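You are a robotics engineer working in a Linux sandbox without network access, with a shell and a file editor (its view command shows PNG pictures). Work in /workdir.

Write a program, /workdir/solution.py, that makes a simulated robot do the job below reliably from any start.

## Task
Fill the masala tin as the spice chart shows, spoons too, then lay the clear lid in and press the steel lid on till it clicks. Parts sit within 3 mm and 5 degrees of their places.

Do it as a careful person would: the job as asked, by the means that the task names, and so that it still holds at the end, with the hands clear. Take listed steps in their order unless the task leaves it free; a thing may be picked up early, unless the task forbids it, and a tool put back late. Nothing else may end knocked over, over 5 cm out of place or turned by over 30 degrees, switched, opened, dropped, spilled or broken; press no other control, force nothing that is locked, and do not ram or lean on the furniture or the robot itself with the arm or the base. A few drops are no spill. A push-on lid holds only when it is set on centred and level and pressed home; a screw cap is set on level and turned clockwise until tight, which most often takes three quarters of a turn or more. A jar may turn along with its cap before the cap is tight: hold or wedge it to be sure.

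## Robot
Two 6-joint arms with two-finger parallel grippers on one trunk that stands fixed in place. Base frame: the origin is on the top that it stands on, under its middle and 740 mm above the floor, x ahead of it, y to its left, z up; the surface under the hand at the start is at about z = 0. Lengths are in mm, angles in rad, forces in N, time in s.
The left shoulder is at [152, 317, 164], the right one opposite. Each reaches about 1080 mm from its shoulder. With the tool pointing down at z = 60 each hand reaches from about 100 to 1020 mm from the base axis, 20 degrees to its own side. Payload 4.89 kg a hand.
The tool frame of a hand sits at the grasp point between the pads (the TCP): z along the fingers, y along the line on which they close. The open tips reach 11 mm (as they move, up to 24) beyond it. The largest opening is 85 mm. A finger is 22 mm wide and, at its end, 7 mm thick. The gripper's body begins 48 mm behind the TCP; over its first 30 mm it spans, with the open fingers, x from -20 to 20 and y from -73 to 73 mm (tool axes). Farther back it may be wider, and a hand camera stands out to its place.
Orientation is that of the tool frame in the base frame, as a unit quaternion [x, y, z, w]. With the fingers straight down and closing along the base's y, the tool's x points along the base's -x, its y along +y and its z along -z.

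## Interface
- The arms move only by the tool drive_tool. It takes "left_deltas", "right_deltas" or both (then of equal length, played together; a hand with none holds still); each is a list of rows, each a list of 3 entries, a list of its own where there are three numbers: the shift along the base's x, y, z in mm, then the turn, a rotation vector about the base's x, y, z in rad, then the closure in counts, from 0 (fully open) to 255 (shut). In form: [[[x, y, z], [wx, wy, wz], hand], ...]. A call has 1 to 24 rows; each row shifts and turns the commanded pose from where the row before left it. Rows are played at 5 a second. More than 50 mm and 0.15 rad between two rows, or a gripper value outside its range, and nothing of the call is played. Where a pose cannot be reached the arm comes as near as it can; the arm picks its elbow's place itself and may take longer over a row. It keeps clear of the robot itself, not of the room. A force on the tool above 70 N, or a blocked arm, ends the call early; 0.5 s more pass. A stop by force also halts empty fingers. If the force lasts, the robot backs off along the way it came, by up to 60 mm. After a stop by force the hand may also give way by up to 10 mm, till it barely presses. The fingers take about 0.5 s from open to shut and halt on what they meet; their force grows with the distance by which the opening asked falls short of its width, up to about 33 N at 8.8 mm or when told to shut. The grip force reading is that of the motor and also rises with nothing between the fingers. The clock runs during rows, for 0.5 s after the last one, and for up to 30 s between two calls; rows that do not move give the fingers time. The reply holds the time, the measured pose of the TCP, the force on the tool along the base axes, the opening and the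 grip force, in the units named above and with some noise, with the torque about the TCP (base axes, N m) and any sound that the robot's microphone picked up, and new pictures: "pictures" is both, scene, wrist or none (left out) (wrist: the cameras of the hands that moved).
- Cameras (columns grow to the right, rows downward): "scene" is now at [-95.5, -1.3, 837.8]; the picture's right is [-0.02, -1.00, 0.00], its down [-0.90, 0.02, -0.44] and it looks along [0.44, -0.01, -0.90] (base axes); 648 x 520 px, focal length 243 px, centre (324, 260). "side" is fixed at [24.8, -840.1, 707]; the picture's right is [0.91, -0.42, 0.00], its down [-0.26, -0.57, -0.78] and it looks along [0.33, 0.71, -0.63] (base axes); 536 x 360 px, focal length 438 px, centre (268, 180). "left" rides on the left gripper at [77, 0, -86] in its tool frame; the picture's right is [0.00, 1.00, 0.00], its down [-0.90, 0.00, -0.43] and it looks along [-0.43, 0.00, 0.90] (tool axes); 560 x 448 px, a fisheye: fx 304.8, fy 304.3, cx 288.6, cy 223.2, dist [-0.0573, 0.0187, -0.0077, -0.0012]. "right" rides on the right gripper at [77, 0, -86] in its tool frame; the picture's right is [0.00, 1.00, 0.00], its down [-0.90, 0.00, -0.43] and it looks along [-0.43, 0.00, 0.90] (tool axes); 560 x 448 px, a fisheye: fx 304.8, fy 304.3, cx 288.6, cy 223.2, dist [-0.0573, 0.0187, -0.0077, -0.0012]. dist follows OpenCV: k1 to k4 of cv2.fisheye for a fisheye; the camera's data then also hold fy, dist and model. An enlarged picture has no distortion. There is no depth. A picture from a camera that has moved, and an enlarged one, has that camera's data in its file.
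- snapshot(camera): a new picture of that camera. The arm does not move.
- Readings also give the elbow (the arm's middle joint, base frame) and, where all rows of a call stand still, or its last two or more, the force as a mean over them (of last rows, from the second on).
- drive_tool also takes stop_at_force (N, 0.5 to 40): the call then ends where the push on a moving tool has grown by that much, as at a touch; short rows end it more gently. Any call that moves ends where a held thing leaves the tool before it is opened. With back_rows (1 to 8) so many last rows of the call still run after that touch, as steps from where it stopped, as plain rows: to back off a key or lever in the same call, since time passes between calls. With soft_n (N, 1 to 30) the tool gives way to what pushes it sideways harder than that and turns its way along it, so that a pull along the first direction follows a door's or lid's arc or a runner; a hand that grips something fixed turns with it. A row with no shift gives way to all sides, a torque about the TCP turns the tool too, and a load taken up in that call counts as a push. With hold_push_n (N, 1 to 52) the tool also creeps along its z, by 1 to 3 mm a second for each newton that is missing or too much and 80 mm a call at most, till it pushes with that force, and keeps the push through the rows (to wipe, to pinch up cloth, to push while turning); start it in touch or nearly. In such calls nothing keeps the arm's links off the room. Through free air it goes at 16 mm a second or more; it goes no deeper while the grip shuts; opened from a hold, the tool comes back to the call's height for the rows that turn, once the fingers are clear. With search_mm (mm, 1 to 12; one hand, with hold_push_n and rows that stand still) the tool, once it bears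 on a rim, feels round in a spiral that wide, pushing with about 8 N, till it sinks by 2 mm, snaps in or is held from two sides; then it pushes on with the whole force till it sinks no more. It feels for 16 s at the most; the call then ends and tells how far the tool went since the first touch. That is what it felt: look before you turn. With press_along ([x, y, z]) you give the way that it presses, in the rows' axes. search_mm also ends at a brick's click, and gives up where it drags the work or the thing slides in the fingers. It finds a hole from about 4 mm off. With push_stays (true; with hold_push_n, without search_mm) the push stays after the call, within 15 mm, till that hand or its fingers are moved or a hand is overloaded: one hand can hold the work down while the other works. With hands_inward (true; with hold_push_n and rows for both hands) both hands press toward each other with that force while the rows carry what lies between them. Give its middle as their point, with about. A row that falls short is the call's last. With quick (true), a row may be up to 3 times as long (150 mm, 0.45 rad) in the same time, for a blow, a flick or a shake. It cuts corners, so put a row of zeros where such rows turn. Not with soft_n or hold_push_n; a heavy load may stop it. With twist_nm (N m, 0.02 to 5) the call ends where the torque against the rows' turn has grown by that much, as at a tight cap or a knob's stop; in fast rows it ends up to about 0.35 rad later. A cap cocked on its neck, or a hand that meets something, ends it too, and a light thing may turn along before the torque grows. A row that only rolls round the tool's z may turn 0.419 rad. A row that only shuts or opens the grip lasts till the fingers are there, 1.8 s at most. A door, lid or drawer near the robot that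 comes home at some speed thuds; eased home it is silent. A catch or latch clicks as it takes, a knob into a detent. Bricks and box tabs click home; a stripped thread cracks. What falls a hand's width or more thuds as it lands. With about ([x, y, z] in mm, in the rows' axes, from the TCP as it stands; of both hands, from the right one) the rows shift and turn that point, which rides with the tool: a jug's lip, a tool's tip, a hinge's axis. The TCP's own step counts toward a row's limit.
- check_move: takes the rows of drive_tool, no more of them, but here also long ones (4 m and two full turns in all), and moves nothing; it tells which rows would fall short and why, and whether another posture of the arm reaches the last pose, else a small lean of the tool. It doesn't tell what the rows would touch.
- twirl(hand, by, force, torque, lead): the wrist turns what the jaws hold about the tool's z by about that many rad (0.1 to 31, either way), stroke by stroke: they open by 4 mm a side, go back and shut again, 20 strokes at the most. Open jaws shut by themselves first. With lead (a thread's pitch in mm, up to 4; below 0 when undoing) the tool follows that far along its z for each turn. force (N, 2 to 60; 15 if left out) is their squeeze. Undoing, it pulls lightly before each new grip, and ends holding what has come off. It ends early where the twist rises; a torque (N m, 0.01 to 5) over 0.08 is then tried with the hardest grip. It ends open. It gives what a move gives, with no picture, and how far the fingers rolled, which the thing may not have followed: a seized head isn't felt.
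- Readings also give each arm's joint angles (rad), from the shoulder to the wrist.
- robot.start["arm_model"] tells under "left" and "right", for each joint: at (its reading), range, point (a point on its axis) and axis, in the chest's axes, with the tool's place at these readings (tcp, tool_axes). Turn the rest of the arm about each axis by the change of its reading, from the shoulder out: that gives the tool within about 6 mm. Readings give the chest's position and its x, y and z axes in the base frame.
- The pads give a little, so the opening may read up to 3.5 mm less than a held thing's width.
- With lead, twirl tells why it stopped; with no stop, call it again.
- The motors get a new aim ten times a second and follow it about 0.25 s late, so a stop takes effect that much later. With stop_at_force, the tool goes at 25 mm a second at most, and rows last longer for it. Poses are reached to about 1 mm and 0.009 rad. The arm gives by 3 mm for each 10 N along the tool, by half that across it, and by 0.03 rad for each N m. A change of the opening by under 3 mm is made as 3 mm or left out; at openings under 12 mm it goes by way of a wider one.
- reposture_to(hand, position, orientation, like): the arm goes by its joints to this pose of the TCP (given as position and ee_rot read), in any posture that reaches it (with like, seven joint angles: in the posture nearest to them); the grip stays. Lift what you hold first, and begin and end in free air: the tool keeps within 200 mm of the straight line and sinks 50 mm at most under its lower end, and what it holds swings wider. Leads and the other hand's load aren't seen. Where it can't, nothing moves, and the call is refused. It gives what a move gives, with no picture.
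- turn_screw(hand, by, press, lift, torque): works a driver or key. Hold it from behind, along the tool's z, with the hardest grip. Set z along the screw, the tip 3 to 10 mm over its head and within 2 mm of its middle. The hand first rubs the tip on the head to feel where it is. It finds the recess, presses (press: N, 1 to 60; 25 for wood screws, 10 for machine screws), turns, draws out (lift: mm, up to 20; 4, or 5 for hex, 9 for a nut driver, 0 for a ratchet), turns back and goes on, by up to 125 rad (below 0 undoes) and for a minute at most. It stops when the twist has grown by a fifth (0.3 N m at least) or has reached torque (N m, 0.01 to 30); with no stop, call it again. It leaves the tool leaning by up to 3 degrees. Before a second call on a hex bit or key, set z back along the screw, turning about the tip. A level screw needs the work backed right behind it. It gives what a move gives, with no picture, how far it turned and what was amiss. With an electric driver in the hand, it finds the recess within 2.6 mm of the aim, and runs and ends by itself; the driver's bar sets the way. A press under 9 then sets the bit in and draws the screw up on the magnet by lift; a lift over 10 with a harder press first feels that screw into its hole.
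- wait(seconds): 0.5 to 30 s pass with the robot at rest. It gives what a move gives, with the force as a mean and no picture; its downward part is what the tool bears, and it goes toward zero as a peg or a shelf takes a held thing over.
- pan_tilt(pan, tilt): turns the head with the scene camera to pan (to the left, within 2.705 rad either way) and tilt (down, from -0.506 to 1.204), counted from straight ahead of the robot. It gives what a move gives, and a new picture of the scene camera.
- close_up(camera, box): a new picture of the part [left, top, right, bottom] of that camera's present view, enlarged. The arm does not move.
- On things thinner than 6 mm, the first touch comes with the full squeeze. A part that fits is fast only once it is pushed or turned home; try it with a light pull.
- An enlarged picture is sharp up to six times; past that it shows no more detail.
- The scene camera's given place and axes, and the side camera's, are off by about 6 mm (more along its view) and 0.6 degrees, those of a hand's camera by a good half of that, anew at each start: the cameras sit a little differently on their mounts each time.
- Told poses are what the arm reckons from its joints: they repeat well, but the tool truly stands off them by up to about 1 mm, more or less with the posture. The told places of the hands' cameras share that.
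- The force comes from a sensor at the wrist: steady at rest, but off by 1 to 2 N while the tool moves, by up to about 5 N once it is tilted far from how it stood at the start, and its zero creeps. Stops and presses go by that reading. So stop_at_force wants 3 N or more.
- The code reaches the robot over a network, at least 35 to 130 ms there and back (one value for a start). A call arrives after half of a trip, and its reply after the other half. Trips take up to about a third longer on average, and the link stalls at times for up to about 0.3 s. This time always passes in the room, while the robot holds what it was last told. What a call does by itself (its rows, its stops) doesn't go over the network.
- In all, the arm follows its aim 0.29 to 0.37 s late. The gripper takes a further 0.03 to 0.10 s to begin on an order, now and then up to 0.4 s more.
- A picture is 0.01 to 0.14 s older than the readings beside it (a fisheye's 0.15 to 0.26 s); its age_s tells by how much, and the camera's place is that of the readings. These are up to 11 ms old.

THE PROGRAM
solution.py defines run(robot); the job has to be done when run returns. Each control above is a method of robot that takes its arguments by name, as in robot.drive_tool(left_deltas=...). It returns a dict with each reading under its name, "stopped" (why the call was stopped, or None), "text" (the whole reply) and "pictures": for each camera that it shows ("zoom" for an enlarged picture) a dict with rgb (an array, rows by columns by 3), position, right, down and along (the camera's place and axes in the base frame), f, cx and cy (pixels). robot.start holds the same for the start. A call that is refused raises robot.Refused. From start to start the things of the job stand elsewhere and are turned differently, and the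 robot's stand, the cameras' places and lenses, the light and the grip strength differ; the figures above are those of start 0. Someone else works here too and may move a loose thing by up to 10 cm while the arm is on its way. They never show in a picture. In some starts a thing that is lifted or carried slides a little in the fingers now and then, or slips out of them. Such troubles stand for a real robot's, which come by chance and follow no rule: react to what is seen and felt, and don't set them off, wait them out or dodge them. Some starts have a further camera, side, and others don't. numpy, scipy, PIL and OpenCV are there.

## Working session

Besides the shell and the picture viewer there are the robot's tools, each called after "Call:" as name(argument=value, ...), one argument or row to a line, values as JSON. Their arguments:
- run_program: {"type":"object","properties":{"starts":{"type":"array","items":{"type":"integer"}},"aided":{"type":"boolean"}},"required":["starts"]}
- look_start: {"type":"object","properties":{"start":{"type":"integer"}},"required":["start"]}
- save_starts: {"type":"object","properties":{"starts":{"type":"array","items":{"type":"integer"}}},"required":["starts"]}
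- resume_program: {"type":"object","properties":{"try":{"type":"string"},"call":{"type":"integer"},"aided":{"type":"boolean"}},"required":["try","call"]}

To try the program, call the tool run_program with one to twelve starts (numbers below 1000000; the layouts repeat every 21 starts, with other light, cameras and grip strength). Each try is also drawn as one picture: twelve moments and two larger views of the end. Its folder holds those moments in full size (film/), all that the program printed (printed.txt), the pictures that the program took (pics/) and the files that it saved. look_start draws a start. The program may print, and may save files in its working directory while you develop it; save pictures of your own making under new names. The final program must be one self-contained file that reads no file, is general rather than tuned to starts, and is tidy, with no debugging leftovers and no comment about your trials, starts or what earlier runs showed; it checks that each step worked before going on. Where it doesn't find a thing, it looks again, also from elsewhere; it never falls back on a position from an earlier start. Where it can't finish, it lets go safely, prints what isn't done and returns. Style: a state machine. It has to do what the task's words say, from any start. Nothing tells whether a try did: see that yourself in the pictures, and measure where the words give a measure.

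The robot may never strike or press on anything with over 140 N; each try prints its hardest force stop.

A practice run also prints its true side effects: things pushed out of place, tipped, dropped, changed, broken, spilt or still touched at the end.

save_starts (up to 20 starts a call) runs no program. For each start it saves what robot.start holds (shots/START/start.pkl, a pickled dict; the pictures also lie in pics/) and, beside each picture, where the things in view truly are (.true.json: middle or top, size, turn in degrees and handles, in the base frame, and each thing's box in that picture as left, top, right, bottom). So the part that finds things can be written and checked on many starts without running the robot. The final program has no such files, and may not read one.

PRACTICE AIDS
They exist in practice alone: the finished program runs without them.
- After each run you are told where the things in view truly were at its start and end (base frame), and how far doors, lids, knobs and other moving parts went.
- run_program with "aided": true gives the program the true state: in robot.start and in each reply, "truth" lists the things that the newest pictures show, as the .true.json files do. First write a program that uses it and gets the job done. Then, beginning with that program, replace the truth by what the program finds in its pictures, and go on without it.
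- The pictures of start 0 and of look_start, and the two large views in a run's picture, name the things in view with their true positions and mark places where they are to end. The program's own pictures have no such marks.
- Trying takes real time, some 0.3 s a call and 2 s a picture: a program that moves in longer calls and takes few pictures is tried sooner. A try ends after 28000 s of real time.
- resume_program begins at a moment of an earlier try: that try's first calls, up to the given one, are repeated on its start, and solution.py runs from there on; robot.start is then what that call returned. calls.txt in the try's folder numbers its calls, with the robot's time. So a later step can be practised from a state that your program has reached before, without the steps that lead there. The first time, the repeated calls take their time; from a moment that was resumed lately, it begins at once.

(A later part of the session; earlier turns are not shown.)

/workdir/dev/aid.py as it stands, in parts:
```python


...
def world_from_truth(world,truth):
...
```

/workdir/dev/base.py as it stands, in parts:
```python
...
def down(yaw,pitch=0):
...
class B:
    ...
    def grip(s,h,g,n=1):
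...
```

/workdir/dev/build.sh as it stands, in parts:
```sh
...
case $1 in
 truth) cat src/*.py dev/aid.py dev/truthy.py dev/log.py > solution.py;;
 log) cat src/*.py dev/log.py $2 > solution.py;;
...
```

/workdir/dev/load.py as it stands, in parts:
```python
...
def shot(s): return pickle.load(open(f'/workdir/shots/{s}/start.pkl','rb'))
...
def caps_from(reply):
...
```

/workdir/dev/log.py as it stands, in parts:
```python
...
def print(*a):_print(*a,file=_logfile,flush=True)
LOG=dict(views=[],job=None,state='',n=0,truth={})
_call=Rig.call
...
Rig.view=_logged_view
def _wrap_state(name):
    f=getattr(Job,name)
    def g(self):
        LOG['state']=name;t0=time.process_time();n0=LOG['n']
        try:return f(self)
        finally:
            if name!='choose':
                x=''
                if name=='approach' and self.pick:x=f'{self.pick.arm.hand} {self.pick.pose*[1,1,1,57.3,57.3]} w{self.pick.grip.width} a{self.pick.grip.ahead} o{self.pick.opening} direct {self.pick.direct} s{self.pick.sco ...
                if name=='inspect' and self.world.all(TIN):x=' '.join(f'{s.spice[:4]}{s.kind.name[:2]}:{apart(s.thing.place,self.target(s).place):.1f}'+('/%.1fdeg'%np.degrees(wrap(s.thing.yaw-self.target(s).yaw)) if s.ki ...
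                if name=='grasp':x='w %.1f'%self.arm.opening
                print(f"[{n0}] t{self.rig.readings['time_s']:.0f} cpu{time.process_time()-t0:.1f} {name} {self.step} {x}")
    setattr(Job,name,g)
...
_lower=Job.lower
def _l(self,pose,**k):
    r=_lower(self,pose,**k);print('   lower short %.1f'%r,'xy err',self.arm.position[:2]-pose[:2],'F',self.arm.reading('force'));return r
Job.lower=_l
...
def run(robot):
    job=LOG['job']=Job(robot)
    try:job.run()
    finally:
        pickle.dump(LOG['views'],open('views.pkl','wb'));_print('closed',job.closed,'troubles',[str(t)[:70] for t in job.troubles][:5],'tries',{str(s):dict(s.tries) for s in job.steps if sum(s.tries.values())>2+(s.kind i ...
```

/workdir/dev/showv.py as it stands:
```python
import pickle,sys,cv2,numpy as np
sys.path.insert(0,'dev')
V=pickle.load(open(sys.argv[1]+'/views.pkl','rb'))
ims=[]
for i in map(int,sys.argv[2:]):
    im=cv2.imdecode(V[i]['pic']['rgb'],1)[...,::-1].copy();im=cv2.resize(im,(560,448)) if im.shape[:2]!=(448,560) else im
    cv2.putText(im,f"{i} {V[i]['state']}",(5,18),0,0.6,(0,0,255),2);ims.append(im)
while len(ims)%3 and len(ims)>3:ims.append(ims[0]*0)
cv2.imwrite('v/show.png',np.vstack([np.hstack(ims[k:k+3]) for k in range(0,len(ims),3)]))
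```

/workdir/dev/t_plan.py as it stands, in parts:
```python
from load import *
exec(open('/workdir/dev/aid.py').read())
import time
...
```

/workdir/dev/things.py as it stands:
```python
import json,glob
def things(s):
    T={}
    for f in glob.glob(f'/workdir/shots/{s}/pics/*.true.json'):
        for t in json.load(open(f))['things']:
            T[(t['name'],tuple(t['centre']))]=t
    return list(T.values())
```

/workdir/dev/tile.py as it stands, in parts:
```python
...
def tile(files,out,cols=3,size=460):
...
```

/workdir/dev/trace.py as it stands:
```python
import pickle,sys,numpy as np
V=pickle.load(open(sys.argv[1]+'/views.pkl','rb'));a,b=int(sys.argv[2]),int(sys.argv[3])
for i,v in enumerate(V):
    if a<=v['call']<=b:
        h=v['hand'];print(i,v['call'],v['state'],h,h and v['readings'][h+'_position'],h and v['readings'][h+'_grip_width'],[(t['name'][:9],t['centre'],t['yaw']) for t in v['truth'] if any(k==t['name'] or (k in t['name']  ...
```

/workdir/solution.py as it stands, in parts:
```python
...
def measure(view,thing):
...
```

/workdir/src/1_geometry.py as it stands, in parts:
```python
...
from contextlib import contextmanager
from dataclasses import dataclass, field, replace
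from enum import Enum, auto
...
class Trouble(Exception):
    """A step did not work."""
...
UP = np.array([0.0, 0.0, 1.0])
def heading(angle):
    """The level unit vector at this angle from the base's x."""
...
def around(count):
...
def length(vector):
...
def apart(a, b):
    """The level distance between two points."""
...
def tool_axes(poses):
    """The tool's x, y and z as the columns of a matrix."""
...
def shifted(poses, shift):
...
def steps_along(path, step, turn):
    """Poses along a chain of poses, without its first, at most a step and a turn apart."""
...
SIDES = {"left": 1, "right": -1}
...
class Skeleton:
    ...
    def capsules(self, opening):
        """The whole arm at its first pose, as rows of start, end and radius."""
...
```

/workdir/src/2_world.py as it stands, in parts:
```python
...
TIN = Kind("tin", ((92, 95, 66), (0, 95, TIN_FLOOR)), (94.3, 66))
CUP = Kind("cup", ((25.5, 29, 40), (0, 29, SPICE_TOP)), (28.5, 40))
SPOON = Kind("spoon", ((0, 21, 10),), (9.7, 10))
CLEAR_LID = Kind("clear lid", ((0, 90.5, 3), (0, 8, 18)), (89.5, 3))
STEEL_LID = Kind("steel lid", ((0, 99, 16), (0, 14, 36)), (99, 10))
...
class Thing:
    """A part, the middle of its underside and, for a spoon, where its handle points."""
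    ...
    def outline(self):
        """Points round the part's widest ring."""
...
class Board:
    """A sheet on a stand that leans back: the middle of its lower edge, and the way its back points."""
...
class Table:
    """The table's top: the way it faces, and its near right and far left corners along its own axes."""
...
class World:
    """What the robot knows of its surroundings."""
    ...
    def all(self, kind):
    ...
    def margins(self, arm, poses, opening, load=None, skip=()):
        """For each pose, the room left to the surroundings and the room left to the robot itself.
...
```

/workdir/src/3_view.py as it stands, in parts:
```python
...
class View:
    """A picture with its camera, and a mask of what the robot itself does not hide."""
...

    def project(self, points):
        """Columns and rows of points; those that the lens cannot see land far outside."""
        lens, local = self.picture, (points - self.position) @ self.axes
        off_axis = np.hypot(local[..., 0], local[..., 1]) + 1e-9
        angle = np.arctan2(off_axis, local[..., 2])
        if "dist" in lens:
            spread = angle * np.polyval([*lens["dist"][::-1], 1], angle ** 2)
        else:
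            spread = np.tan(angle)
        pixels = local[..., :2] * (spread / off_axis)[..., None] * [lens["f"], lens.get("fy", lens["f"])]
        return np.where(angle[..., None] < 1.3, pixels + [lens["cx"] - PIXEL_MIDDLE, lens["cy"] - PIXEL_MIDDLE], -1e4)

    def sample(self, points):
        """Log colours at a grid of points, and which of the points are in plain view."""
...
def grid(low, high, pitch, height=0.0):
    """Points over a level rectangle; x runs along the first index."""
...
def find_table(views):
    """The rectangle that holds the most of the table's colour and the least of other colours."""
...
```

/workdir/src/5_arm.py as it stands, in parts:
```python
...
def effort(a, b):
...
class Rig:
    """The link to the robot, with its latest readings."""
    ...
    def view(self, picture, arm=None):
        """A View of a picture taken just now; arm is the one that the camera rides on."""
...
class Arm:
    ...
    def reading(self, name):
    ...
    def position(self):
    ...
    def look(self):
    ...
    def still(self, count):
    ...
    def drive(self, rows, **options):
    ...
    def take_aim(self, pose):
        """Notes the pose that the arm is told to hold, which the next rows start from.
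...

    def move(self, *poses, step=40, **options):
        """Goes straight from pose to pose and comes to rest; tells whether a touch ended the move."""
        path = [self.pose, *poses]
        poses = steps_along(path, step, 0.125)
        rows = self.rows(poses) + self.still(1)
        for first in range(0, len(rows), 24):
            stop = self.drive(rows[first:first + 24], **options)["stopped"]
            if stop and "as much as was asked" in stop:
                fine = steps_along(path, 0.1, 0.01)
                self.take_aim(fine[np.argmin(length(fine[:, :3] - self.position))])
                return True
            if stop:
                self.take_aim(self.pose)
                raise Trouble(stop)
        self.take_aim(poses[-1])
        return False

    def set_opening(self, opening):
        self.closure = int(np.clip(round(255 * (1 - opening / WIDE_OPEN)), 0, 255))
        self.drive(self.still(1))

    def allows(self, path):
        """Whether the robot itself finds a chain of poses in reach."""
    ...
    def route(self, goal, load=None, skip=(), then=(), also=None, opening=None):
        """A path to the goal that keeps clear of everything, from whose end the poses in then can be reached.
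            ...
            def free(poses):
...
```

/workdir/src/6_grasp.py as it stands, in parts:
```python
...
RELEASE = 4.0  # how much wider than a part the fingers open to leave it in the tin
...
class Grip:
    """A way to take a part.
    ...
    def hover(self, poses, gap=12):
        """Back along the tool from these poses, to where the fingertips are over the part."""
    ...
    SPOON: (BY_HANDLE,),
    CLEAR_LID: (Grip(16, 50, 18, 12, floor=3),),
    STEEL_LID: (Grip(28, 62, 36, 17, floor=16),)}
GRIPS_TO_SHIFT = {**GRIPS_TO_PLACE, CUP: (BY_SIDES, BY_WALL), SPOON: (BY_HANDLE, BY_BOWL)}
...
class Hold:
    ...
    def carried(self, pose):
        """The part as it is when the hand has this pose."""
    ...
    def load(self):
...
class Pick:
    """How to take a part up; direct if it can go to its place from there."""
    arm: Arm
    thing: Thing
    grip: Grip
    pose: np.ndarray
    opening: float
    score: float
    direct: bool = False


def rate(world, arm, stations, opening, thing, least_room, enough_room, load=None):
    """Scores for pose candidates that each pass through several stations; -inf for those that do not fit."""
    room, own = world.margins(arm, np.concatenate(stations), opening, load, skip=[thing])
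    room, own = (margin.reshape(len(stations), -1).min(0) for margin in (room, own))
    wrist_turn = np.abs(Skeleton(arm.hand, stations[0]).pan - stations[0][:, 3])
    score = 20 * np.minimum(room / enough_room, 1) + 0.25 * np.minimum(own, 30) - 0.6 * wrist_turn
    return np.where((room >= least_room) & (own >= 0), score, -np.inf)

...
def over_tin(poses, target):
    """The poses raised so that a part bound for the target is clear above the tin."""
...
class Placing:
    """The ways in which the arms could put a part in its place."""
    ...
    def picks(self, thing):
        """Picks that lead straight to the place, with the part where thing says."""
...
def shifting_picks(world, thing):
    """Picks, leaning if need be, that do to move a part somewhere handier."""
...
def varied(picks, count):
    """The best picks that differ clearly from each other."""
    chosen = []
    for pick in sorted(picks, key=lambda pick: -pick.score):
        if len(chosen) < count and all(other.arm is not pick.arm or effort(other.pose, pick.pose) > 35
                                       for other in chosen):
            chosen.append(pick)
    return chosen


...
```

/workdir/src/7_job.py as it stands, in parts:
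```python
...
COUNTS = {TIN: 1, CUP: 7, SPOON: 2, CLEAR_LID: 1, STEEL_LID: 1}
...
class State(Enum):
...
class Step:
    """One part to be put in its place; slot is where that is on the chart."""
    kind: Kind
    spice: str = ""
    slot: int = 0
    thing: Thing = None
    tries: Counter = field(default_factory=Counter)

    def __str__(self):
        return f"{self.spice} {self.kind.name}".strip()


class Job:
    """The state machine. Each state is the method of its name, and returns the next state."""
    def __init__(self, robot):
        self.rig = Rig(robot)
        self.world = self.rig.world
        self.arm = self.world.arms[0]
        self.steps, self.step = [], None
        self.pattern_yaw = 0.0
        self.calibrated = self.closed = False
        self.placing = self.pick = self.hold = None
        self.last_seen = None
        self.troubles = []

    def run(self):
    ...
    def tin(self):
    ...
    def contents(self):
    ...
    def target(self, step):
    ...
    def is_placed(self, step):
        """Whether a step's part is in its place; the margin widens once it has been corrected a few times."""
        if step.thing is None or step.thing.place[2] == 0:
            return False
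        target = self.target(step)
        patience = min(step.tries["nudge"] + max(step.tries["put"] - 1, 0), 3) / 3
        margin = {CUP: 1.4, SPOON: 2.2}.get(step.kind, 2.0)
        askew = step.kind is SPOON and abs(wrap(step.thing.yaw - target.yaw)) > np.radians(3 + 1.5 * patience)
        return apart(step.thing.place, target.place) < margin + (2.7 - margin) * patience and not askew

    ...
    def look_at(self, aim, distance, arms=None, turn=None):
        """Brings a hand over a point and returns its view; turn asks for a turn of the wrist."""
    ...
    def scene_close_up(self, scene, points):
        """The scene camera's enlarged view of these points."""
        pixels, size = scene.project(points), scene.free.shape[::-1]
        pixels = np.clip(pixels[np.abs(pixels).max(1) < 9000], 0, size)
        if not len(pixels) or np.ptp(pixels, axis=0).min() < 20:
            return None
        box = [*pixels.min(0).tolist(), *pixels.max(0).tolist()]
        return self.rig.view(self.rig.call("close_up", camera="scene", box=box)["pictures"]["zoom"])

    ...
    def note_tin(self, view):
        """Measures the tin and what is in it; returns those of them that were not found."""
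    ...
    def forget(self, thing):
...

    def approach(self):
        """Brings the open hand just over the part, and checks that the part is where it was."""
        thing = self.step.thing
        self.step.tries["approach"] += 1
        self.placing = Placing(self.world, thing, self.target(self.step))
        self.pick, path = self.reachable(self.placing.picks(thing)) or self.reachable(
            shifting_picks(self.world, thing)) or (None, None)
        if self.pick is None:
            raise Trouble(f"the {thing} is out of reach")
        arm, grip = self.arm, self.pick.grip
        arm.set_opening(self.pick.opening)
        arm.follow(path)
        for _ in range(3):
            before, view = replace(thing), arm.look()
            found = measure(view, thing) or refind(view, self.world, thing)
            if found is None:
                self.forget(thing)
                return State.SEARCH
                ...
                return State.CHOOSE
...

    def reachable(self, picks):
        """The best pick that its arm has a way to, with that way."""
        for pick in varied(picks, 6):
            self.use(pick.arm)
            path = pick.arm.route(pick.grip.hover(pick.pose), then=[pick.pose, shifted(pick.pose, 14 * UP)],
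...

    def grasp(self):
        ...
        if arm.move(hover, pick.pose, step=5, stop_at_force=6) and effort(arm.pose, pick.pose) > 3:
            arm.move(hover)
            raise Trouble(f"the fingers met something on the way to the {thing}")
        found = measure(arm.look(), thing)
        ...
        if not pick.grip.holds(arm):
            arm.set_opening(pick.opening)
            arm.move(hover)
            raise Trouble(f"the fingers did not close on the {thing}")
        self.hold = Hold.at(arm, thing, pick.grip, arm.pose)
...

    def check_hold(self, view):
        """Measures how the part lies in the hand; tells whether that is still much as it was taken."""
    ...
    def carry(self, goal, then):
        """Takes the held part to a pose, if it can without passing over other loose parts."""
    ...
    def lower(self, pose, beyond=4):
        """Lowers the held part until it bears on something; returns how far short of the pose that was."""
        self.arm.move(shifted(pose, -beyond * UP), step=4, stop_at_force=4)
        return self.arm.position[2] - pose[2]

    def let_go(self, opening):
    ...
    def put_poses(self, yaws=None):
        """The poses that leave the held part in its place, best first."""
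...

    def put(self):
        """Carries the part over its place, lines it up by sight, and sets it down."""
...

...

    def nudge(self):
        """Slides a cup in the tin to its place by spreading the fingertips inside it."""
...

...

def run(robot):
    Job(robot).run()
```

```bash
cd /workdir && grep -m6 -B1 -A3 "clear lid" runs/026_start1/log.txt | cut -c1-200|head -12; echo; awk '/chilli spoon/{f=1} f' runs/026_start2/log.txt | head -24 | cut -c1-200; echo; cut -c1-170 runs/026_start7/log.txt | grep -v "^\[.*\(grasp\|put\)" | sed 's/ cpu[0-9.]*//' | head -60
```

```text
[279] t367 cpu0.1 inspect turmeric spoon saltcu:1.0 mustcu:0.6 turmcu:1.3 coricu:0.5 chilcu:0.4 cumicu:0.7 cardcu:0.4 chilsp:1.4/-2.0deg turmsp:0.4/0.0deg
[284] t378 cpu2.5 approach clear lid left [246.9 592.2  31.   75.   15. ] w16 a0.0 o50 direct False s24
[289] t384 cpu0.0 grasp clear lid w 50.4
grasp: the fingers did not close on the clear lid
[294] t386 cpu0.0 recover clear lid 
[295] t391 cpu2.5 approach clear lid left [245.9 592.2  31.   75.   15. ] w16 a0.0 o50 direct False s24
[299] t398 cpu0.0 grasp clear lid w 50.4
grasp: the fingers did not close on the clear lid
[304] t400 cpu0.0 recover clear lid 
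[305] t404 cpu2.5 approach clear lid left [245.9 592.2  31.   75.   15. ] w16 a0.0 o50 direct False s24

[218] t288 cpu0.1 approach chilli spoon left [485.4 204.5  28.5  28.    0. ] w8 a0.0 o30 direct True s21
[222] t293 cpu0.1 grasp chilli spoon w 8.0
   hold True [-2.  -0.2  1. ] w 8.0
   hold True [ 1.5 -0.5 -0.2] w 8.0
   lower short 0.6 xy err [ 0.3 -0.4] F [-0.4 -0.5  1.7]
[226] t306 cpu0.2 put chilli spoon 
[234] t310 cpu0.1 inspect chilli spoon saltcu:0.0 mustcu:1.1 turmcu:1.0 coricu:1.0 chilcu:1.0 cumicu:0.4 cardcu:0.7 chilsp:1.6/-1.5deg
[239] t315 cpu0.1 approach turmeric spoon left [342.6 589.5  28.5  -9.    0. ] w8 a0.0 o30 direct True s23
[243] t320 cpu0.0 grasp turmeric spoon w 8.0
   hold True [ 1.4 -1.4  0.4] w 8.0
   hold True [-1.   1.8 -0.5] w 8.0
   lower short -0.3 xy err [ 1.  -0.8] F [ 0.1 -0.2  1.1]
[247] t337 cpu0.8 put turmeric spoon 
[256] t341 cpu0.1 inspect turmeric spoon saltcu:0.0 mustcu:1.1 turmcu:1.3 coricu:1.0 chilcu:1.0 cumicu:0.4 cardcu:0.7 chilsp:1.6/-1.5deg turmsp:2.5/0.5deg
[261] t353 cpu3.3 approach turmeric spoon right [233.5 138.4  56.   79.  -15. ] w8 a0.0 o12.0 direct False s-4
[267] t357 cpu0.0 grasp turmeric spoon w 12.3
grasp: the fingers met something on the way to the spoon
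[269] t358 cpu0.0 recover turmeric spoon 
[270] t364 cpu3.2 approach turmeric spoon right [234.8 136.3  56.   80.  -15. ] w8 a0.0 o12.0 direct False s-4
[274] t366 cpu0.0 grasp turmeric spoon w 12.3
grasp: the fingers met something on the way to the spoon
[276] t368 cpu0.0 recover turmeric spoon 
[277] t382 cpu3.8 approach turmeric spoon left [240.9 156.8  54.  -90.    0. ] w20 a0.0 o24.0 direct False s-22
[285] t385 cpu0.0 grasp turmeric spoon w 24.3

[0] t15 survey None 
[11] t16 read_chart None 
[13] t17 search None 
   moved tin [299.  49.   0.] [307. 115.   0.]
[19] t55 calibrate None 
[52] t62 approach salt cup right [ 401.  -116.    44.4   24.     0. ] w58 a0.0 o85.0 direct True s46
   lower short -0.4 xy err [ 0.3 -0.1] F [ 0.8 -0.8  1.4]
[68] t84 inspect salt cup saltcu:1.0
[73] t92 approach mustard cup left [441.  328.   44.4   6.    0. ] w58 a0.0 o85.0 direct True s46
   lower short -0.7 xy err [0.5 0.6] F [ 0.1 -0.3  1.7]
[93] t115 inspect mustard cup saltcu:1.0 mustcu:0.2
[98] t124 approach turmeric cup right [130.  -31.   44.4 123.    0. ] w58 a0.0 o85.0 direct True s36
   lower short 0.1 xy err [ 0.6 -0.5] F [ 0.8 -0.7  0.8]
[116] t145 inspect turmeric cup saltcu:1.0 mustcu:0.2 turmcu:1.3
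[121] t156 approach coriander cup left [345.  292.   44.4  15.    0. ] w58 a0.0 o85.0 direct True s42
   lower short 0.2 xy err [ 0.5 -1.2] F [-0.1  0.5  0.2]
[140] t177 inspect coriander cup saltcu:1.0 mustcu:0.2 turmcu:1.3 coricu:1.7
[145] t190 nudge coriander cup 
[152] t194 inspect coriander cup saltcu:1.0 mustcu:0.2 turmcu:1.3 coricu:0.6
[157] t200 approach chilli cup left [490.    4.   44.4 -30.    0. ] w58 a0.0 o85.0 direct True s36
   lower short 0.6 xy err [-0.5  0.3] F [0.3 1.3 0.7]
[173] t222 inspect chilli cup saltcu:1.0 mustcu:0.2 turmcu:1.3 coricu:0.6 chilcu:0.4
[178] t230 approach cumin cup right [ 442.  -280.    44.4    0.     0. ] w58 a0.0 o85.0 direct True s41
   lower short -0.5 xy err [-1.   0.1] F [ 0.1 -0.4  0.3]
[197] t254 inspect cumin cup saltcu:1.0 mustcu:0.2 turmcu:1.3 coricu:0.6 chilcu:0.4 cumicu:1.6
[202] t264 nudge cumin cup 
[209] t268 inspect cumin cup saltcu:1.0 mustcu:0.2 turmcu:1.3 coricu:0.6 chilcu:0.4 cumicu:0.6
[214] t281 approach cardamom cup left [204.8 279.7  43.  144.  -15. ] w58 a0.0 o85.0 direct False s23
   lower short -0.2 xy err [0.2 0.2] F [0.  0.1 0.2]
[224] t292 set_aside cardamom cup 
[229] t303 approach cardamom cup left [ 243.4  257.5   51.  -120.     0. ] w5.5 a0.0 o26 direct True s38
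   true tilt 3
   true tilt 3
   lower short 1.2 xy err [0.5 0.5] F [-0.3  0.5 -0.8]
[246] t327 inspect cardamom cup saltcu:1.0 mustcu:0.2 turmcu:1.3 coricu:0.6 chilcu:0.4 cumicu:0.6 cardcu:0.9
[251] t335 approach chilli spoon left [ 442.1   79.3   28.5 -114.     0. ] w8 a0.0 o14 direct True s-5
grasp: the fingers met something on the way to the spoon
[258] t340 recover chilli spoon 
[259] t342 approach chilli spoon left [ 442.1   79.3   28.5 -114.     0. ] w8 a0.0 o14 direct True s-5
grasp: the fingers met something on the way to the spoon
[265] t347 recover chilli spoon 
[266] t349 approach chilli spoon left [ 442.1   79.3   28.5 -114.     0. ] w8 a0.0 o14 direct True s-5
   lower short 0.3 xy err [1.  0.2] F [-0.1  0.3  1. ]
[282] t368 inspect chilli spoon saltcu:0.0 mustcu:0.2 turmcu:0.4 coricu:0.6 chilcu:0.9 cumicu:0.6 cardcu:0.9 chilsp:1.7/1.0deg
[287] t372 approach turmeric spoon left [427.8 419.5  28.5 -91.    0. ] w8 a0.0 o30 direct True s25
   lower short 0.7 xy err [ 0.5 -0.1] F [-0.5  0.   0.9]
[303] t393 inspect turmeric spoon saltcu:0.0 mustcu:0.2 turmcu:1.3 coricu:0.6 chilcu:0.9 cumicu:0.6 cardcu:0.9 chilsp:1.7/1.0deg turmsp:0.4/0.0deg
[308] t400 approach clear lid left [264.3 479.7  31.   12.   15. ] w16 a0.0 o50 direct False s24
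grasp: the fingers did not close on the clear lid
[317] t408 recover clear lid 
[318] t411 approach clear lid left [264.3 478.7  31.   12.   15. ] w16 a0.0 o50 direct False s24
grasp: the fingers did not close on the clear lid
[327] t419 recover clear lid 
[328] t422 approach clear lid left [264.3 478.7  31.   12.   15. ] w16 a0.0 o50 direct False s24
grasp: the fingers did not close on the clear lid
[337] t430 recover clear lid 
[338] t434 approach clear lid left [264.3 477.7  31.   12.   15. ] w16 a0.0 o50 direct False s24
grasp: the fingers did not close on the clear lid
[347] t441 recover clear lid 
[348] t445 approach clear lid left [264.3 476.7  31.   12.   15. ] w16 a0.0 o50 direct False s24
```

```bash
cd /workdir && python3 dev/trace.py runs/026_start1 284 296 'clear' | cut -c1-250; python3 dev/showv.py runs/026_start1 70 71 72; cat > dev/t1.py <<'E'
from load import *
exec(open('/workdir/dev/aid.py').read())
class Fake:
    class Refused(Exception):pass
    def __init__(s,st):s.start=st
def put(rig,arm,p):
    rig.readings[arm.hand+'_position']=p[:3];rig.readings[arm.hand+'_ee_rot']=Rotation.from_matrix(tool_axes(p)).as_quat()
st=shot(1);rig=Rig(Fake(st));W=rig.world
W.table=find_table([rig.view(st['pictures']['scene'])]);W.table.high[0]+=150
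world_from_truth(W,true_things(1));W.things=[t for t in W.things if t.kind not in(CUP,SPOON)]
for a in W.arms:put(rig,a,np.array([430,SIDES[a.hand]*(450 if a.hand=='left' else 560),400,0,0.]));a.at_rest=a.capsules()
a=W.arms[0];put(rig,a,np.array([276,186,141,0,0.]));a.allows=lambda p:True
lid=W.all(CLEAR_LID)[0];pl=Placing(W,lid,Thing(CLEAR_LID,W.all(TIN)[0].place+44*UP))
for p in varied(pl.picks(lid),6):
    print(p.arm.hand,p.pose,p.score,p.opening,W.margins(a,p.grip.hover(p.pose),50),a.route(p.grip.hover(p.pose),opening=50))
E
cd dev && python3 t1.py
```

```text
69 284 inspect left [276.5, 186.3, 141.3] 85.2 [('clear inn', [246.0, 589.0, 9.0], 83.0)]
70 289 approach left [248.3, 598.2, 58.1] 50.4 [('clear inn', [246.0, 589.0, 9.0], 83.0)]
71 291 grasp left [246.6, 592.0, 30.3] 50.4 [('clear inn', [246.0, 589.0, 9.0], 83.0)]
```

```bash
cd /workdir && python3 - <<'E'
import pickle
V=pickle.load(open('runs/026_start1/views.pkl','rb'))
print([(i,v['state'],v['readings']['left_grip_width']) for i,v in enumerate(V)][69:76])
E
sed -n 290,296p runs/026_start1/calls.txt; ls runs/026_start1
```

```text
[(69, 'inspect', 85.2), (70, 'approach', 50.4), (71, 'grasp', 50.4), (72, 'approach', 50.4), (73, 'grasp', 50.4), (74, 'approach', 50.4), (75, 'grasp', 50.4)]
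290 380.2 s drive_tool
291 380.2 s snapshot
292 382.1 s drive_tool
293 383.4 s drive_tool
294 384.5 s drive_tool
295 386.2 s drive_tool
296 388.8 s check_move
calls.txt
film
film.png
log.txt
pics
printed.txt
solution.py
views.pkl
```

View /workdir/v/show.png

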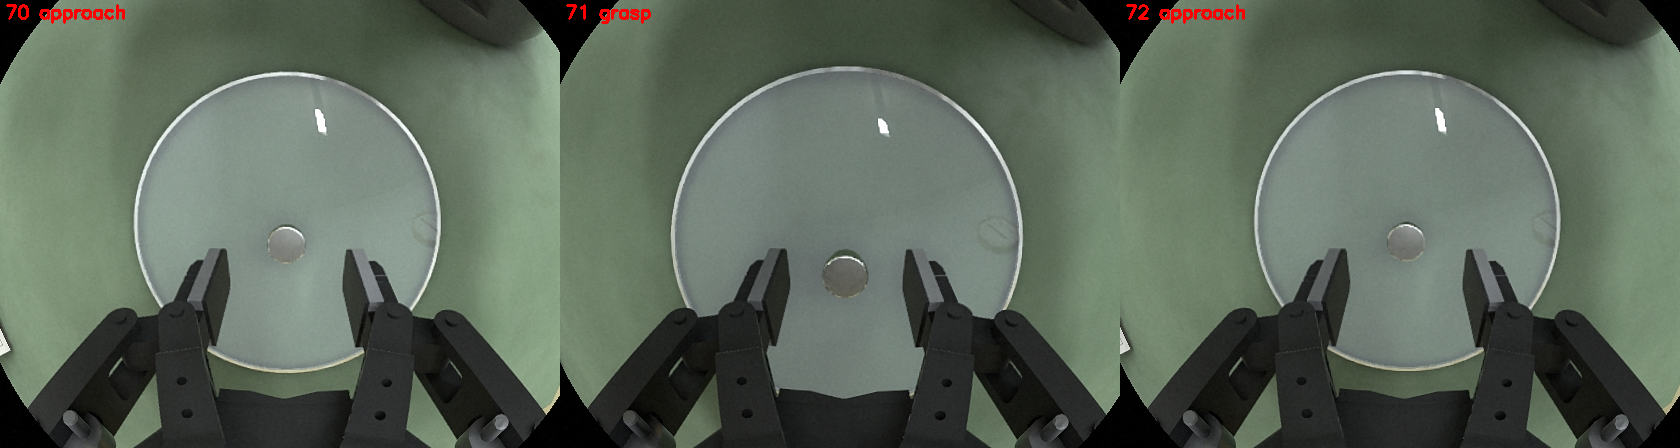

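```bash
cd /workdir && cat >> dev/load.py <<'E'
exec(open('/workdir/dev/aid.py').read())
def load_views(run):
    out=[]
    for d in pickle.load(open(f'/workdir/runs/{run}/views.pkl','rb')):
        d['run']=run;d['i']=len(out);out.append(d)
    return out
def make_view(d):
    pic=dict(d['pic']);pic['rgb']=cv2.imdecode(pic['rgb'],1)
    v=View(pic,caps_from(d['readings']));v.d=d;w=World();world_from_truth(w,d['truth']);v.true=w.things;return v
def polar(view,c,r0,r1,step=.25,n=180):
    r=np.arange(r0,r1,step);P=c+r[:,None,None]*heading(around(n))[None]
    col,seen=view.sample(P);return np.clip(np.exp(col)-8,0,255).astype(np.uint8)[...,::-1].copy(),seen
E
cat > dev/t1.py <<'E'
from load import *
V=load_views('026_start1');v=make_view(V[71]);lid=[t for t in v.true if t.kind is CLEAR_LID][0]
ims=[]
def ortho(v,c,half,p):
    g=grid(c-half,c+half,p,c[2]);col,s=v.sample(g);im=np.clip(np.exp(col)-8,0,255).astype(np.uint8)[::-1,::-1,::-1].copy();return im
ims.append(ortho(v,lid.place+18*UP,20,.1))
for run in('026_start1','026_start2','026_start7','020_start11','020_start16'):
    best=None
    for d in load_views(run):
        for t in d['truth']:
            if t['name']=='masala tin lid' and d['hand']:
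                x=length(np.array(t['centre'])-d['pic']['position'])
                if best is None or x<best[0]:best=(x,d,t)
    if best and best[0]<330:
        v=make_view(best[1]);print(run,best[0]);c=np.r_[best[2]['centre'][:2],36.];ims.append(ortho(v,c,30,.15));c[2]=16;ims.append(ortho(v,c,120,.6))
tile(ims[:9],'/workdir/v/show.png',5,400)
E
cd dev && python3 t1.py
```

```text
026_start1 174.4081993485398
026_start2 165.29355704321932
026_start7 185.23728026506976
020_start11 231.95730210536593
020_start16 226.01429158351908
```

View /workdir/v/show.png

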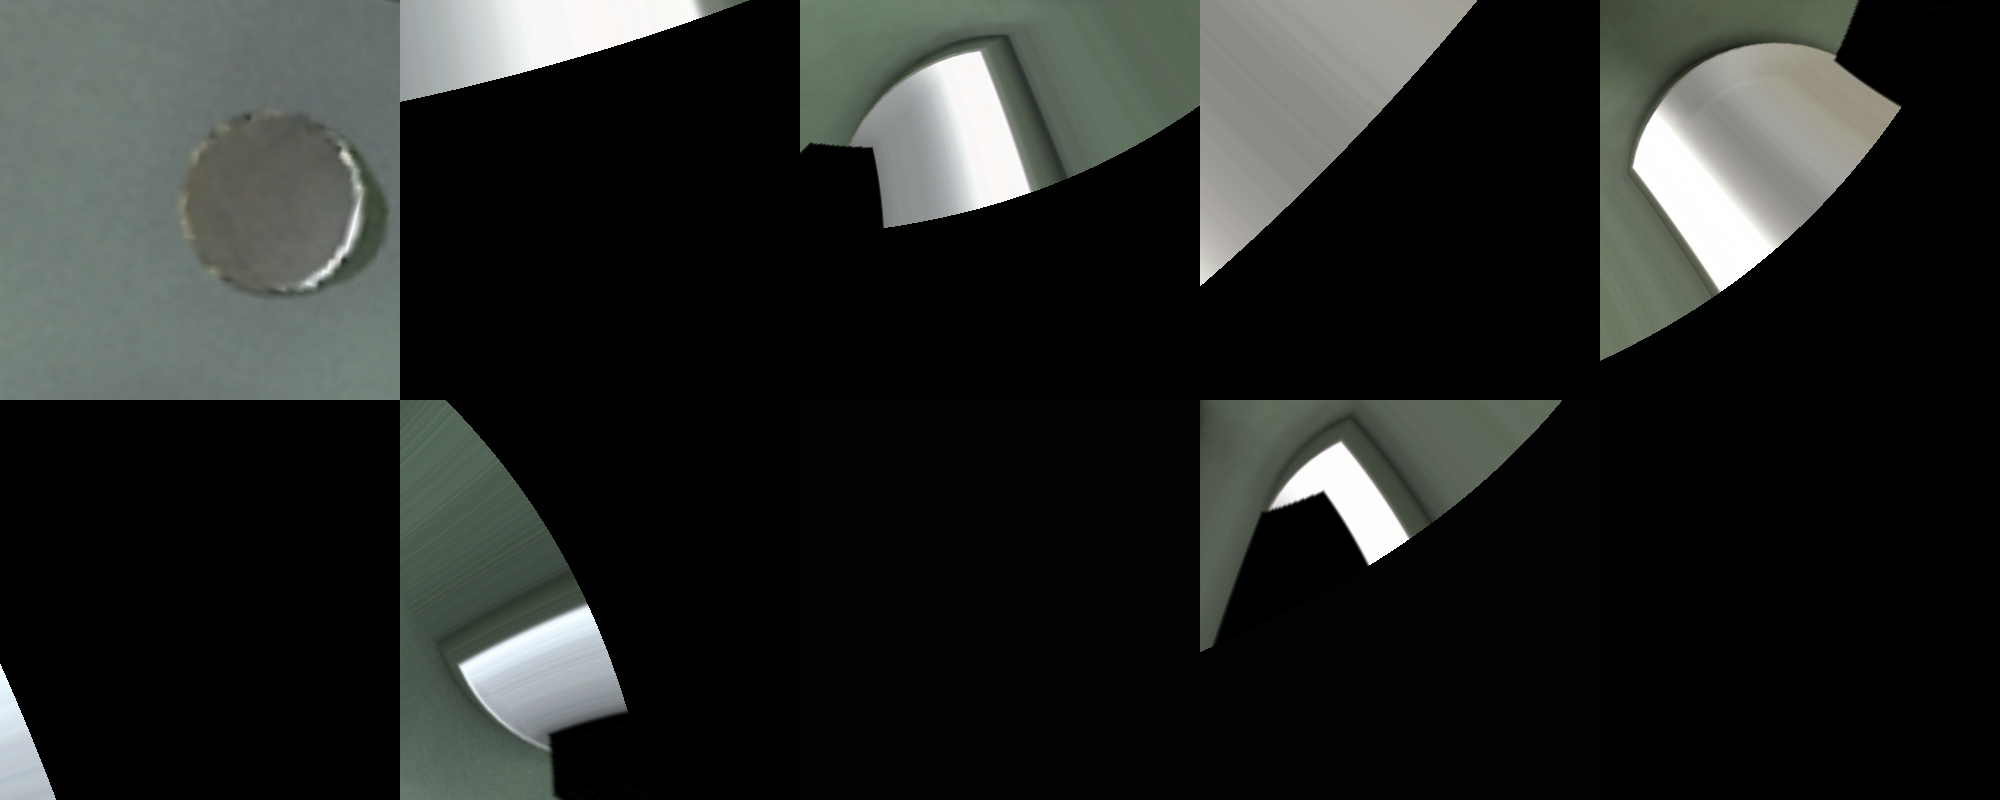

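```bash
cd /workdir && cat > dev/ed.py <<'E'
def sub(f,a,b):
    f='/workdir/'+f;s=open(f).read();assert s.count(a)==1,(f,a[:60],s.count(a));open(f,'w').write(s.replace(a,b))
def between(f,a,b,new):
    f='/workdir/'+f;s=open(f).read();assert s.count(a)==1,(f,a,s.count(a));i=s.index(a);k=s.index(b,i+len(a)) if b else len(s);open(f,'w').write(s[:i]+new+s[k:])
G,W,V,S,A,P,J='src/1_geometry.py','src/2_world.py','src/3_view.py','src/4_vision.py','src/5_arm.py','src/6_grasp.py','src/7_job.py'
E
cd dev && python3 - <<'E'
from ed import *
sub(W,'((0, 90.5, 3), (0, 8, 18))','((0, 90.5, 3), (0, 9, 18))')
sub(P,'Grip(16, 50, 18, 12, floor=3)','Grip(19, 54, 18, 12, floor=3)')
sub(P,'Grip(28, 62, 36, 17, floor=16)','Grip(29, 64, 36, 17, floor=16)')
between(A,'    def move(self, *poses','    def set_opening','''    def play(self, rows, **options):
        """Plays rows and comes to rest; tells whether a touch ended them."""
        rows = rows + self.still(1)
        for first in range(0, len(rows), 24):
            stop = self.drive(rows[first:first + 24], **options)["stopped"]
            if stop:
                self.take_aim(self.pose)
                if "as much as was asked" in stop:
                    return True
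                raise Trouble(stop)
        return False

    def move(self, *poses, step=40, **options):
        """Goes straight from pose to pose; tells whether a touch ended the move."""
        touched = self.play(self.rows(steps_along([self.pose, *poses], step, 0.125)), **options)
        self.take_aim(self.pose if touched else poses[-1])
        return touched

    def settle(self, pose):
        """Comes as near to a pose as the arm's finest step allows."""
        self.move(pose)
        for _ in range(3):
            miss = pose[:3] - self.position
            if np.abs(miss[:2]).max() > 0.6:
                self.play([[[*miss[:2], 0], [0, 0, 0], self.closure]])
                self.take_aim(pose)

    def lift(self, height, step, **options):
        """Goes straight up, or down, and leaves the rest of the pose just as it is; tells of a touch."""
        count = int(abs(height) / step) + 1
        touched = self.play([[[0, 0, height / count], [0, 0, 0], self.closure]] * count, **options)
        self.take_aim(self.pose)
        return touched

''')
between(J,'    def approach(self):','        arm, grip = self.arm, self.pick.grip','''    def approach(self):
        """Brings the open hand just over the part, and checks that the part is where it was."""
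        step, thing = self.step, self.step.thing
        step.tries["approach"] += 1
        self.placing = Placing(self.world, thing, self.target(step))
        direct = list(self.placing.picks(thing))
        easy = [pick for pick in direct if pick.roomy and not pick.count_like(step.failed)]
        self.pick, path = (self.reachable(easy) or self.reachable(direct + list(shifting_picks(self.world, thing)))
                           or (None, None))
        if self.pick is None:
            raise Trouble(f"the {thing} is out of reach")
        if thing.kind is STEEL_LID and self.pick.direct and self.tin_seen_by is not self.arm:
            return State.INSPECT
''')
sub(J,'''            before, view = replace(thing), arm.look()
''','''            before, view = replace(thing), arm.look()
            if thing in self.contents():
                self.note_tin(view)
''')
sub(J,'''        for pick in varied(picks, 6):
''','''        for pick in varied([replace(pick, score=pick.score - 20 * pick.count_like(self.step.failed)) for pick in picks], 6):
''')
sub(J,'''    tries: Counter = field(default_factory=Counter)
''','''    tries: Counter = field(default_factory=Counter)
    failed: list = field(default_factory=list)
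''')
sub(J,'''            arm.move(hover)
            raise Trouble(f"the fingers met''','''            self.step.failed.append(pick)
            arm.move(hover)
            raise Trouble(f"the fingers met''')
sub(J,'''            arm.set_opening(pick.opening)
            arm.move(hover)
''','''            self.step.failed.append(pick)
            arm.set_opening(pick.opening)
            arm.move(hover)
''')
sub(P,'''    direct: bool = False

''','''    direct: bool = False

    @property
    def roomy(self):
        return self.opening >= self.grip.width + 12

    def count_like(self, others):
        return sum(other.arm is self.arm and effort(other.pose, self.pose) < 35 for other in others)

''')
sub(P,'''        if len(chosen) < count and all(other.arm is not pick.arm or effort(other.pose, pick.pose) > 35
                                       for other in chosen):''','''        if len(chosen) < count and not pick.count_like(chosen):''')
sub(J,'self.last_seen = None\n        self.troubles','self.last_seen = self.tin_seen_by = None\n        self.troubles')
sub(J,'''        self.arm.move(shifted(pose, -beyond * UP), step=4, stop_at_force=4)
''','''        self.arm.lift(pose[2] - beyond - self.arm.position[2], 4, stop_at_force=4)
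''')
between(J,'    def put(self):','    def nudge(self):','''    def tin_has_stayed(self, above):
        """Looks past a held lid that is about to hide the tin."""
        for side in (1, -1):
            if self.carry(shifted(above, 60 * side * heading(above[3] + np.pi / 2)), [above]):
                found = measure(self.arm.look().without(self.hold.carried(self.arm.pose)), self.tin)
                return found is not None and apart(found.place, self.tin.place) < 4
        return True

    def put(self):
        """Carries the part over its place, lines it up by sight, and sets it down."""
        arm, step = self.arm, self.step
        step.tries["put"] += 1
        poses = self.check_hold(arm.look()) and self.put_poses()
        if not poses:
            return State.SET_ASIDE
        if step.kind is STEEL_LID and not self.tin_has_stayed(over_tin(poses[0], self.target(step))):
            self.tin_seen_by = None
            return State.SET_ASIDE
        for pose in poses[:60:15]:
            if self.carry(over_tin(pose, self.target(step)), [pose]):
                break
        else:
            return State.SET_ASIDE
        for _ in range(4):
            view = arm.look()
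            if step.kind is not STEEL_LID:
                self.note_tin(view)
            poses = self.check_hold(view) and self.put_poses(pose[3] + np.radians(np.arange(-8, 9)))
            if not poses:
                return State.SET_ASIDE
            pose, above = poses[0], over_tin(poses[0], self.target(step))
            lined_up = apart(above, arm.pose) < 5
            arm.settle(above)
            if lined_up:
                if self.lower(pose) < 2.5 + 8 * (step.kind is STEEL_LID):
                    self.let_go(self.hold.grip.width + RELEASE)
                    arm.lift(20, 8)
                    return State.INSPECT
                arm.move(above, step=15)
        return State.SET_ASIDE

    def inspect(self):
        """Looks at the tin from above and measures everything in it."""
        arm = self.arm
        if arm.pose[2] < TIN.height + 50:
            arm.lift(TIN.height + 55 - arm.pose[2], 25)
        for turn in (None, 1.2, -1.2):
            view = self.look_at(self.tin.place + TIN.height * UP, 75, [arm], turn)
            unseen = self.note_tin(view) if view is not None else [self.tin]
            if not unseen:
                self.tin_seen_by = arm
                return State.CHOOSE
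        for thing in unseen:
            self.forget(thing)
        return State.SEARCH

''')
sub(V,'''    def project(self, points):''','''    def without(self, thing):
        """The same view with what this thing hides masked out."""
        view = copy(self)
        view.free = self.free.copy()
        pixels = self.project(thing.outline())
        cv2.fillConvexPoly(view.free, cv2.convexHull(pixels[np.abs(pixels).max(1) < 9000].astype(np.int32)), 0)
        return view

    def project(self, points):''')
sub(G,'from dataclasses','from copy import copy\nfrom dataclasses')
sub(J,'margin = {CUP: 1.4, SPOON: 2.2}.get(step.kind, 2.0)','margin = 1.4 if step.kind is CUP else 2.7')
# dev logging
sub('dev/log.py',"        LOG['state']=name;","        if name=='choose':LOG['dumps'].append(_dump(self))\n        LOG['state']=name;")
sub('dev/log.py',"LOG=dict(views=[],","LOG=dict(views=[],dumps=[],")
sub('dev/log.py',"def _wrap_state(name):",'''def _dump(j):
    w=j.world
    return pickle.dumps(dict(call=LOG['n'],step=str(j.step),table=(w.table.yaw,w.table.low,w.table.high),boards=[(b.width,b.foot,b.yaw) for b in w.boards],things=[(t.kind.name,t.place,t.yaw,t.spice,t.colours) for t in w.things],
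      steps=[(s.kind.name,s.spice,s.slot,w.things.index(s.thing) if s.thing else None,dict(s.tries)) for s in j.steps],pattern=j.pattern_yaw,arm=j.arm.hand,arms=[(a.closure,a.camera_error,a.rest,a.at_rest) for a in w.arms]))
def _restore(j,d):
    K={k.name:k for k in COUNTS};w=j.world;w.table=Table(*d['table']);w.boards=[Board(*b) for b in d['boards']];w.things=[Thing(K[t[0]],*t[1:]) for t in d['things']]
    j.steps=[Step(K[k],s,n,None if i is None else w.things[i],Counter(t)) for k,s,n,i,t in d['steps']];j.pattern_yaw=d['pattern'];j.calibrated=True
    for a,x in zip(w.arms,d['arms']):
        a.closure,a.camera_error,a.rest,a.at_rest=x
        if a.hand==d['arm']:j.arm=a
    Job.survey=lambda self:State.CHOOSE;LOG['n']=d['call']
def _wrap_state(name):''')
sub('dev/log.py',"    try:job.run()","    if 'RESUME' in globals():_restore(job,pickle.loads(RESUME))\n    try:job.run()")
sub('dev/log.py',"        pickle.dump(LOG['views']","        pickle.dump(LOG['dumps'],open('dumps.pkl','wb'));pickle.dump(LOG['views']")
sub('dev/log.py',"    r=_lower(self,pose,**k);print('   lower short %.1f'%r,","    e=self.arm.position[:2]-pose[:2];r=_lower(self,pose,**k);print('   lower short %.1f'%r,'above',e,")
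sub('dev/log.py',"def run(robot):","_holds=Grip.holds\ndef _h(self,arm):\n    r=_holds(self,arm)\n    if not r:print('   no hold',arm.opening,arm.reading('gripper_force'))\n    return r\nGrip.holds=_h\ndef run(robot):")
E
cat > /workdir/dev/resume.py <<'E'
"""resume.py RUN [CALL]: lists the resumable moments, or appends that moment's state to solution.py"""
import pickle,sys
D=pickle.load(open(f'/workdir/runs/{sys.argv[1]}/dumps.pkl','rb'))
if len(sys.argv)<3:print([(pickle.loads(d)['call'],pickle.loads(d)['step']) for d in D])
else:open('/workdir/solution.py','a').write('\nRESUME=%r\n'%[d for d in D if pickle.loads(d)['call']==int(sys.argv[2])][-1])
E
cd /workdir; dev/build.sh truth
```

```text
1562 solution.py
```

Call:
run_program(
  starts=[4,9],
  aided=true,
)

```text
start 4: the program ran to its end; ended at 519 s after 405 calls; force stops 0; side effects: none; picture: runs/027_start4/film.png
truly, at the start (base frame, mm): masala tin middle [301.0, -101.0, 33.0], turned -97.0 degrees; salt cup middle [460.0, -239.0, 20.0], turned -72.0 degrees; turmeric cup middle [75.0, -132.0, 20.0], turned -169.0 degrees; mustard cup middle [524.0, 183.0, 20.0], turned -78.0 degrees; coriander cup middle [280.0, 106.0, 20.0], turned 109.0 degrees; chilli cup middle [131.0, 18.0, 20.0], turned -52.0 degrees; cardamom cup middle [84.0, -262.0, 20.0], turned -175.0 degrees; cumin cup middle [463.0, -86.0, 20.0], turned 122.0 degrees; spice spoon middle [375.0, 125.0, 5.0], turned 14.0 degrees; spice spoon middle [470.0, 321.0, 5.0], turned 68.0 degrees; clear inner lid middle [313.0, 323.0, 9.0], turned -93.0 degrees; masala tin lid middle [272.0, -481.0, 18.0], turned -31.0 degrees; spice chart middle [628.0, -311.0, 133.0], turned -95.0 degrees; masala tin leaflet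 middle [675.0, 82.0, 133.0], turned -99.0 degrees
truly, at the end (base frame, mm): masala tin middle [303.0, -100.0, 33.0], turned -97.0 degrees; salt cup middle [304.0, -100.0, 24.0], turned -29.0 degrees; turmeric cup middle [243.0, -94.0, 24.0], turned 111.0 degrees; mustard cup middle [267.0, -149.0, 24.0], turned -179.0 degrees; coriander cup middle [327.0, -155.0, 24.0], turned 94.0 degrees; chilli cup middle [363.0, -107.0, 24.0], turned -90.0 degrees; cardamom cup middle [338.0, -51.0, 24.0], turned 101.0 degrees; cumin cup middle [279.0, -44.0, 24.0], turned -163.0 degrees; spice spoon middle [363.0, -106.0, 33.0], turned -96.0 degrees; spice spoon middle [243.0, -94.0, 33.0], turned -97.0 degrees; clear inner lid middle [303.0, -100.0, 53.0], turned -153.0 degrees; masala tin lid middle [303.0, -100.0, 72.0], turned 25.0 degrees; spice chart middle [628.0, -311.0, 133.0], turned -95.0 degrees
closed False troubles ['stopped in row 7 (right hand): the held thing left the tool; the comma'] tries {'salt cup': {'approach': 2, 'put': 2}, 'chilli cup': {'approach': 1, 'put': 1, 'nudge': 1}, 'cardamom cup': {'approach': 2, 'put': 1}, 'steel lid': {'approach': 3, 'put': 1, 'press': 5}}

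start 9: the program ran to its end; ended at 727 s after 544 calls; force stops 0; side effects: none; picture: runs/027_start9/film.png
truly, at the start (base frame, mm): masala tin middle [276.0, 108.0, 33.0], turned -92.0 degrees; salt cup middle [432.0, -108.0, 20.0], turned 103.0 degrees; turmeric cup middle [101.0, 4.0, 20.0], turned 42.0 degrees; mustard cup middle [346.0, 258.0, 20.0], turned -136.0 degrees; coriander cup middle [432.0, 86.0, 20.0], turned -45.0 degrees; chilli cup middle [150.0, 269.0, 20.0], turned -124.0 degrees; cardamom cup middle [255.0, -62.0, 20.0], turned -117.0 degrees; cumin cup middle [420.0, -10.0, 20.0], turned 112.0 degrees; spice spoon middle [427.0, 210.0, 5.0], turned 100.0 degrees; spice spoon middle [434.0, 426.0, 5.0], turned -16.0 degrees; clear inner lid middle [254.0, 419.0, 9.0], turned 93.0 degrees; masala tin lid middle [154.0, -241.0, 18.0], turned 94.0 degrees; masala tin leaflet middle [642.0, 368.0, 133.0], turned -89.0 degrees; spice chart middle [596.0, -30.0, 133.0], turned -97.0 degrees
truly, at the end (base frame, mm): masala tin middle [277.0, 110.0, 33.0], turned -92.0 degrees; salt cup middle [279.0, 110.0, 24.0], turned 121.0 degrees; turmeric cup middle [216.0, 111.0, 24.0], turned 9.0 degrees; mustard cup middle [246.0, 58.0, 24.0], turned -107.0 degrees; coriander cup middle [306.0, 56.0, 24.0], turned -58.0 degrees; chilli cup middle [338.0, 108.0, 24.0], turned -30.0 degrees; cardamom cup middle [309.0, 161.0, 24.0], turned 91.0 degrees; cumin cup middle [249.0, 163.0, 24.0], turned 71.0 degrees; spice spoon middle [337.0, 110.0, 33.0], turned -92.0 degrees; spice spoon middle [215.0, 112.0, 33.0], turned -94.0 degrees; clear inner lid middle [278.0, 109.0, 53.0], turned 43.0 degrees; masala tin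 lid middle [277.0, 110.0, 72.0], turned 106.0 degrees; masala tin leaflet middle [642.0, 368.0, 133.0], turned -89.0 degrees
closed False troubles [] tries {'mustard cup': {'approach': 1, 'put': 1, 'nudge': 1}, 'turmeric cup': {'approach': 2, 'put': 1, 'nudge': 1}, 'coriander cup': {'approach': 1, 'put': 1, 'nudge': 1}, 'chilli cup': {'approach': 2, 'put': 1, 'nudge': 2}, 'cumin cup': {'approach': 1, 'put': 1, 'nudge': 1}, 'cardamom cup': {'approach': 1, 'put': 1, 'nudge': 1}, 'chilli spoon': {'approach': 3, 'put': 2}, 'clear lid': {'approach': 2, 'put': 1}, 'steel lid': {'approach': 3, 'put': 1, 'press': 5}}
```

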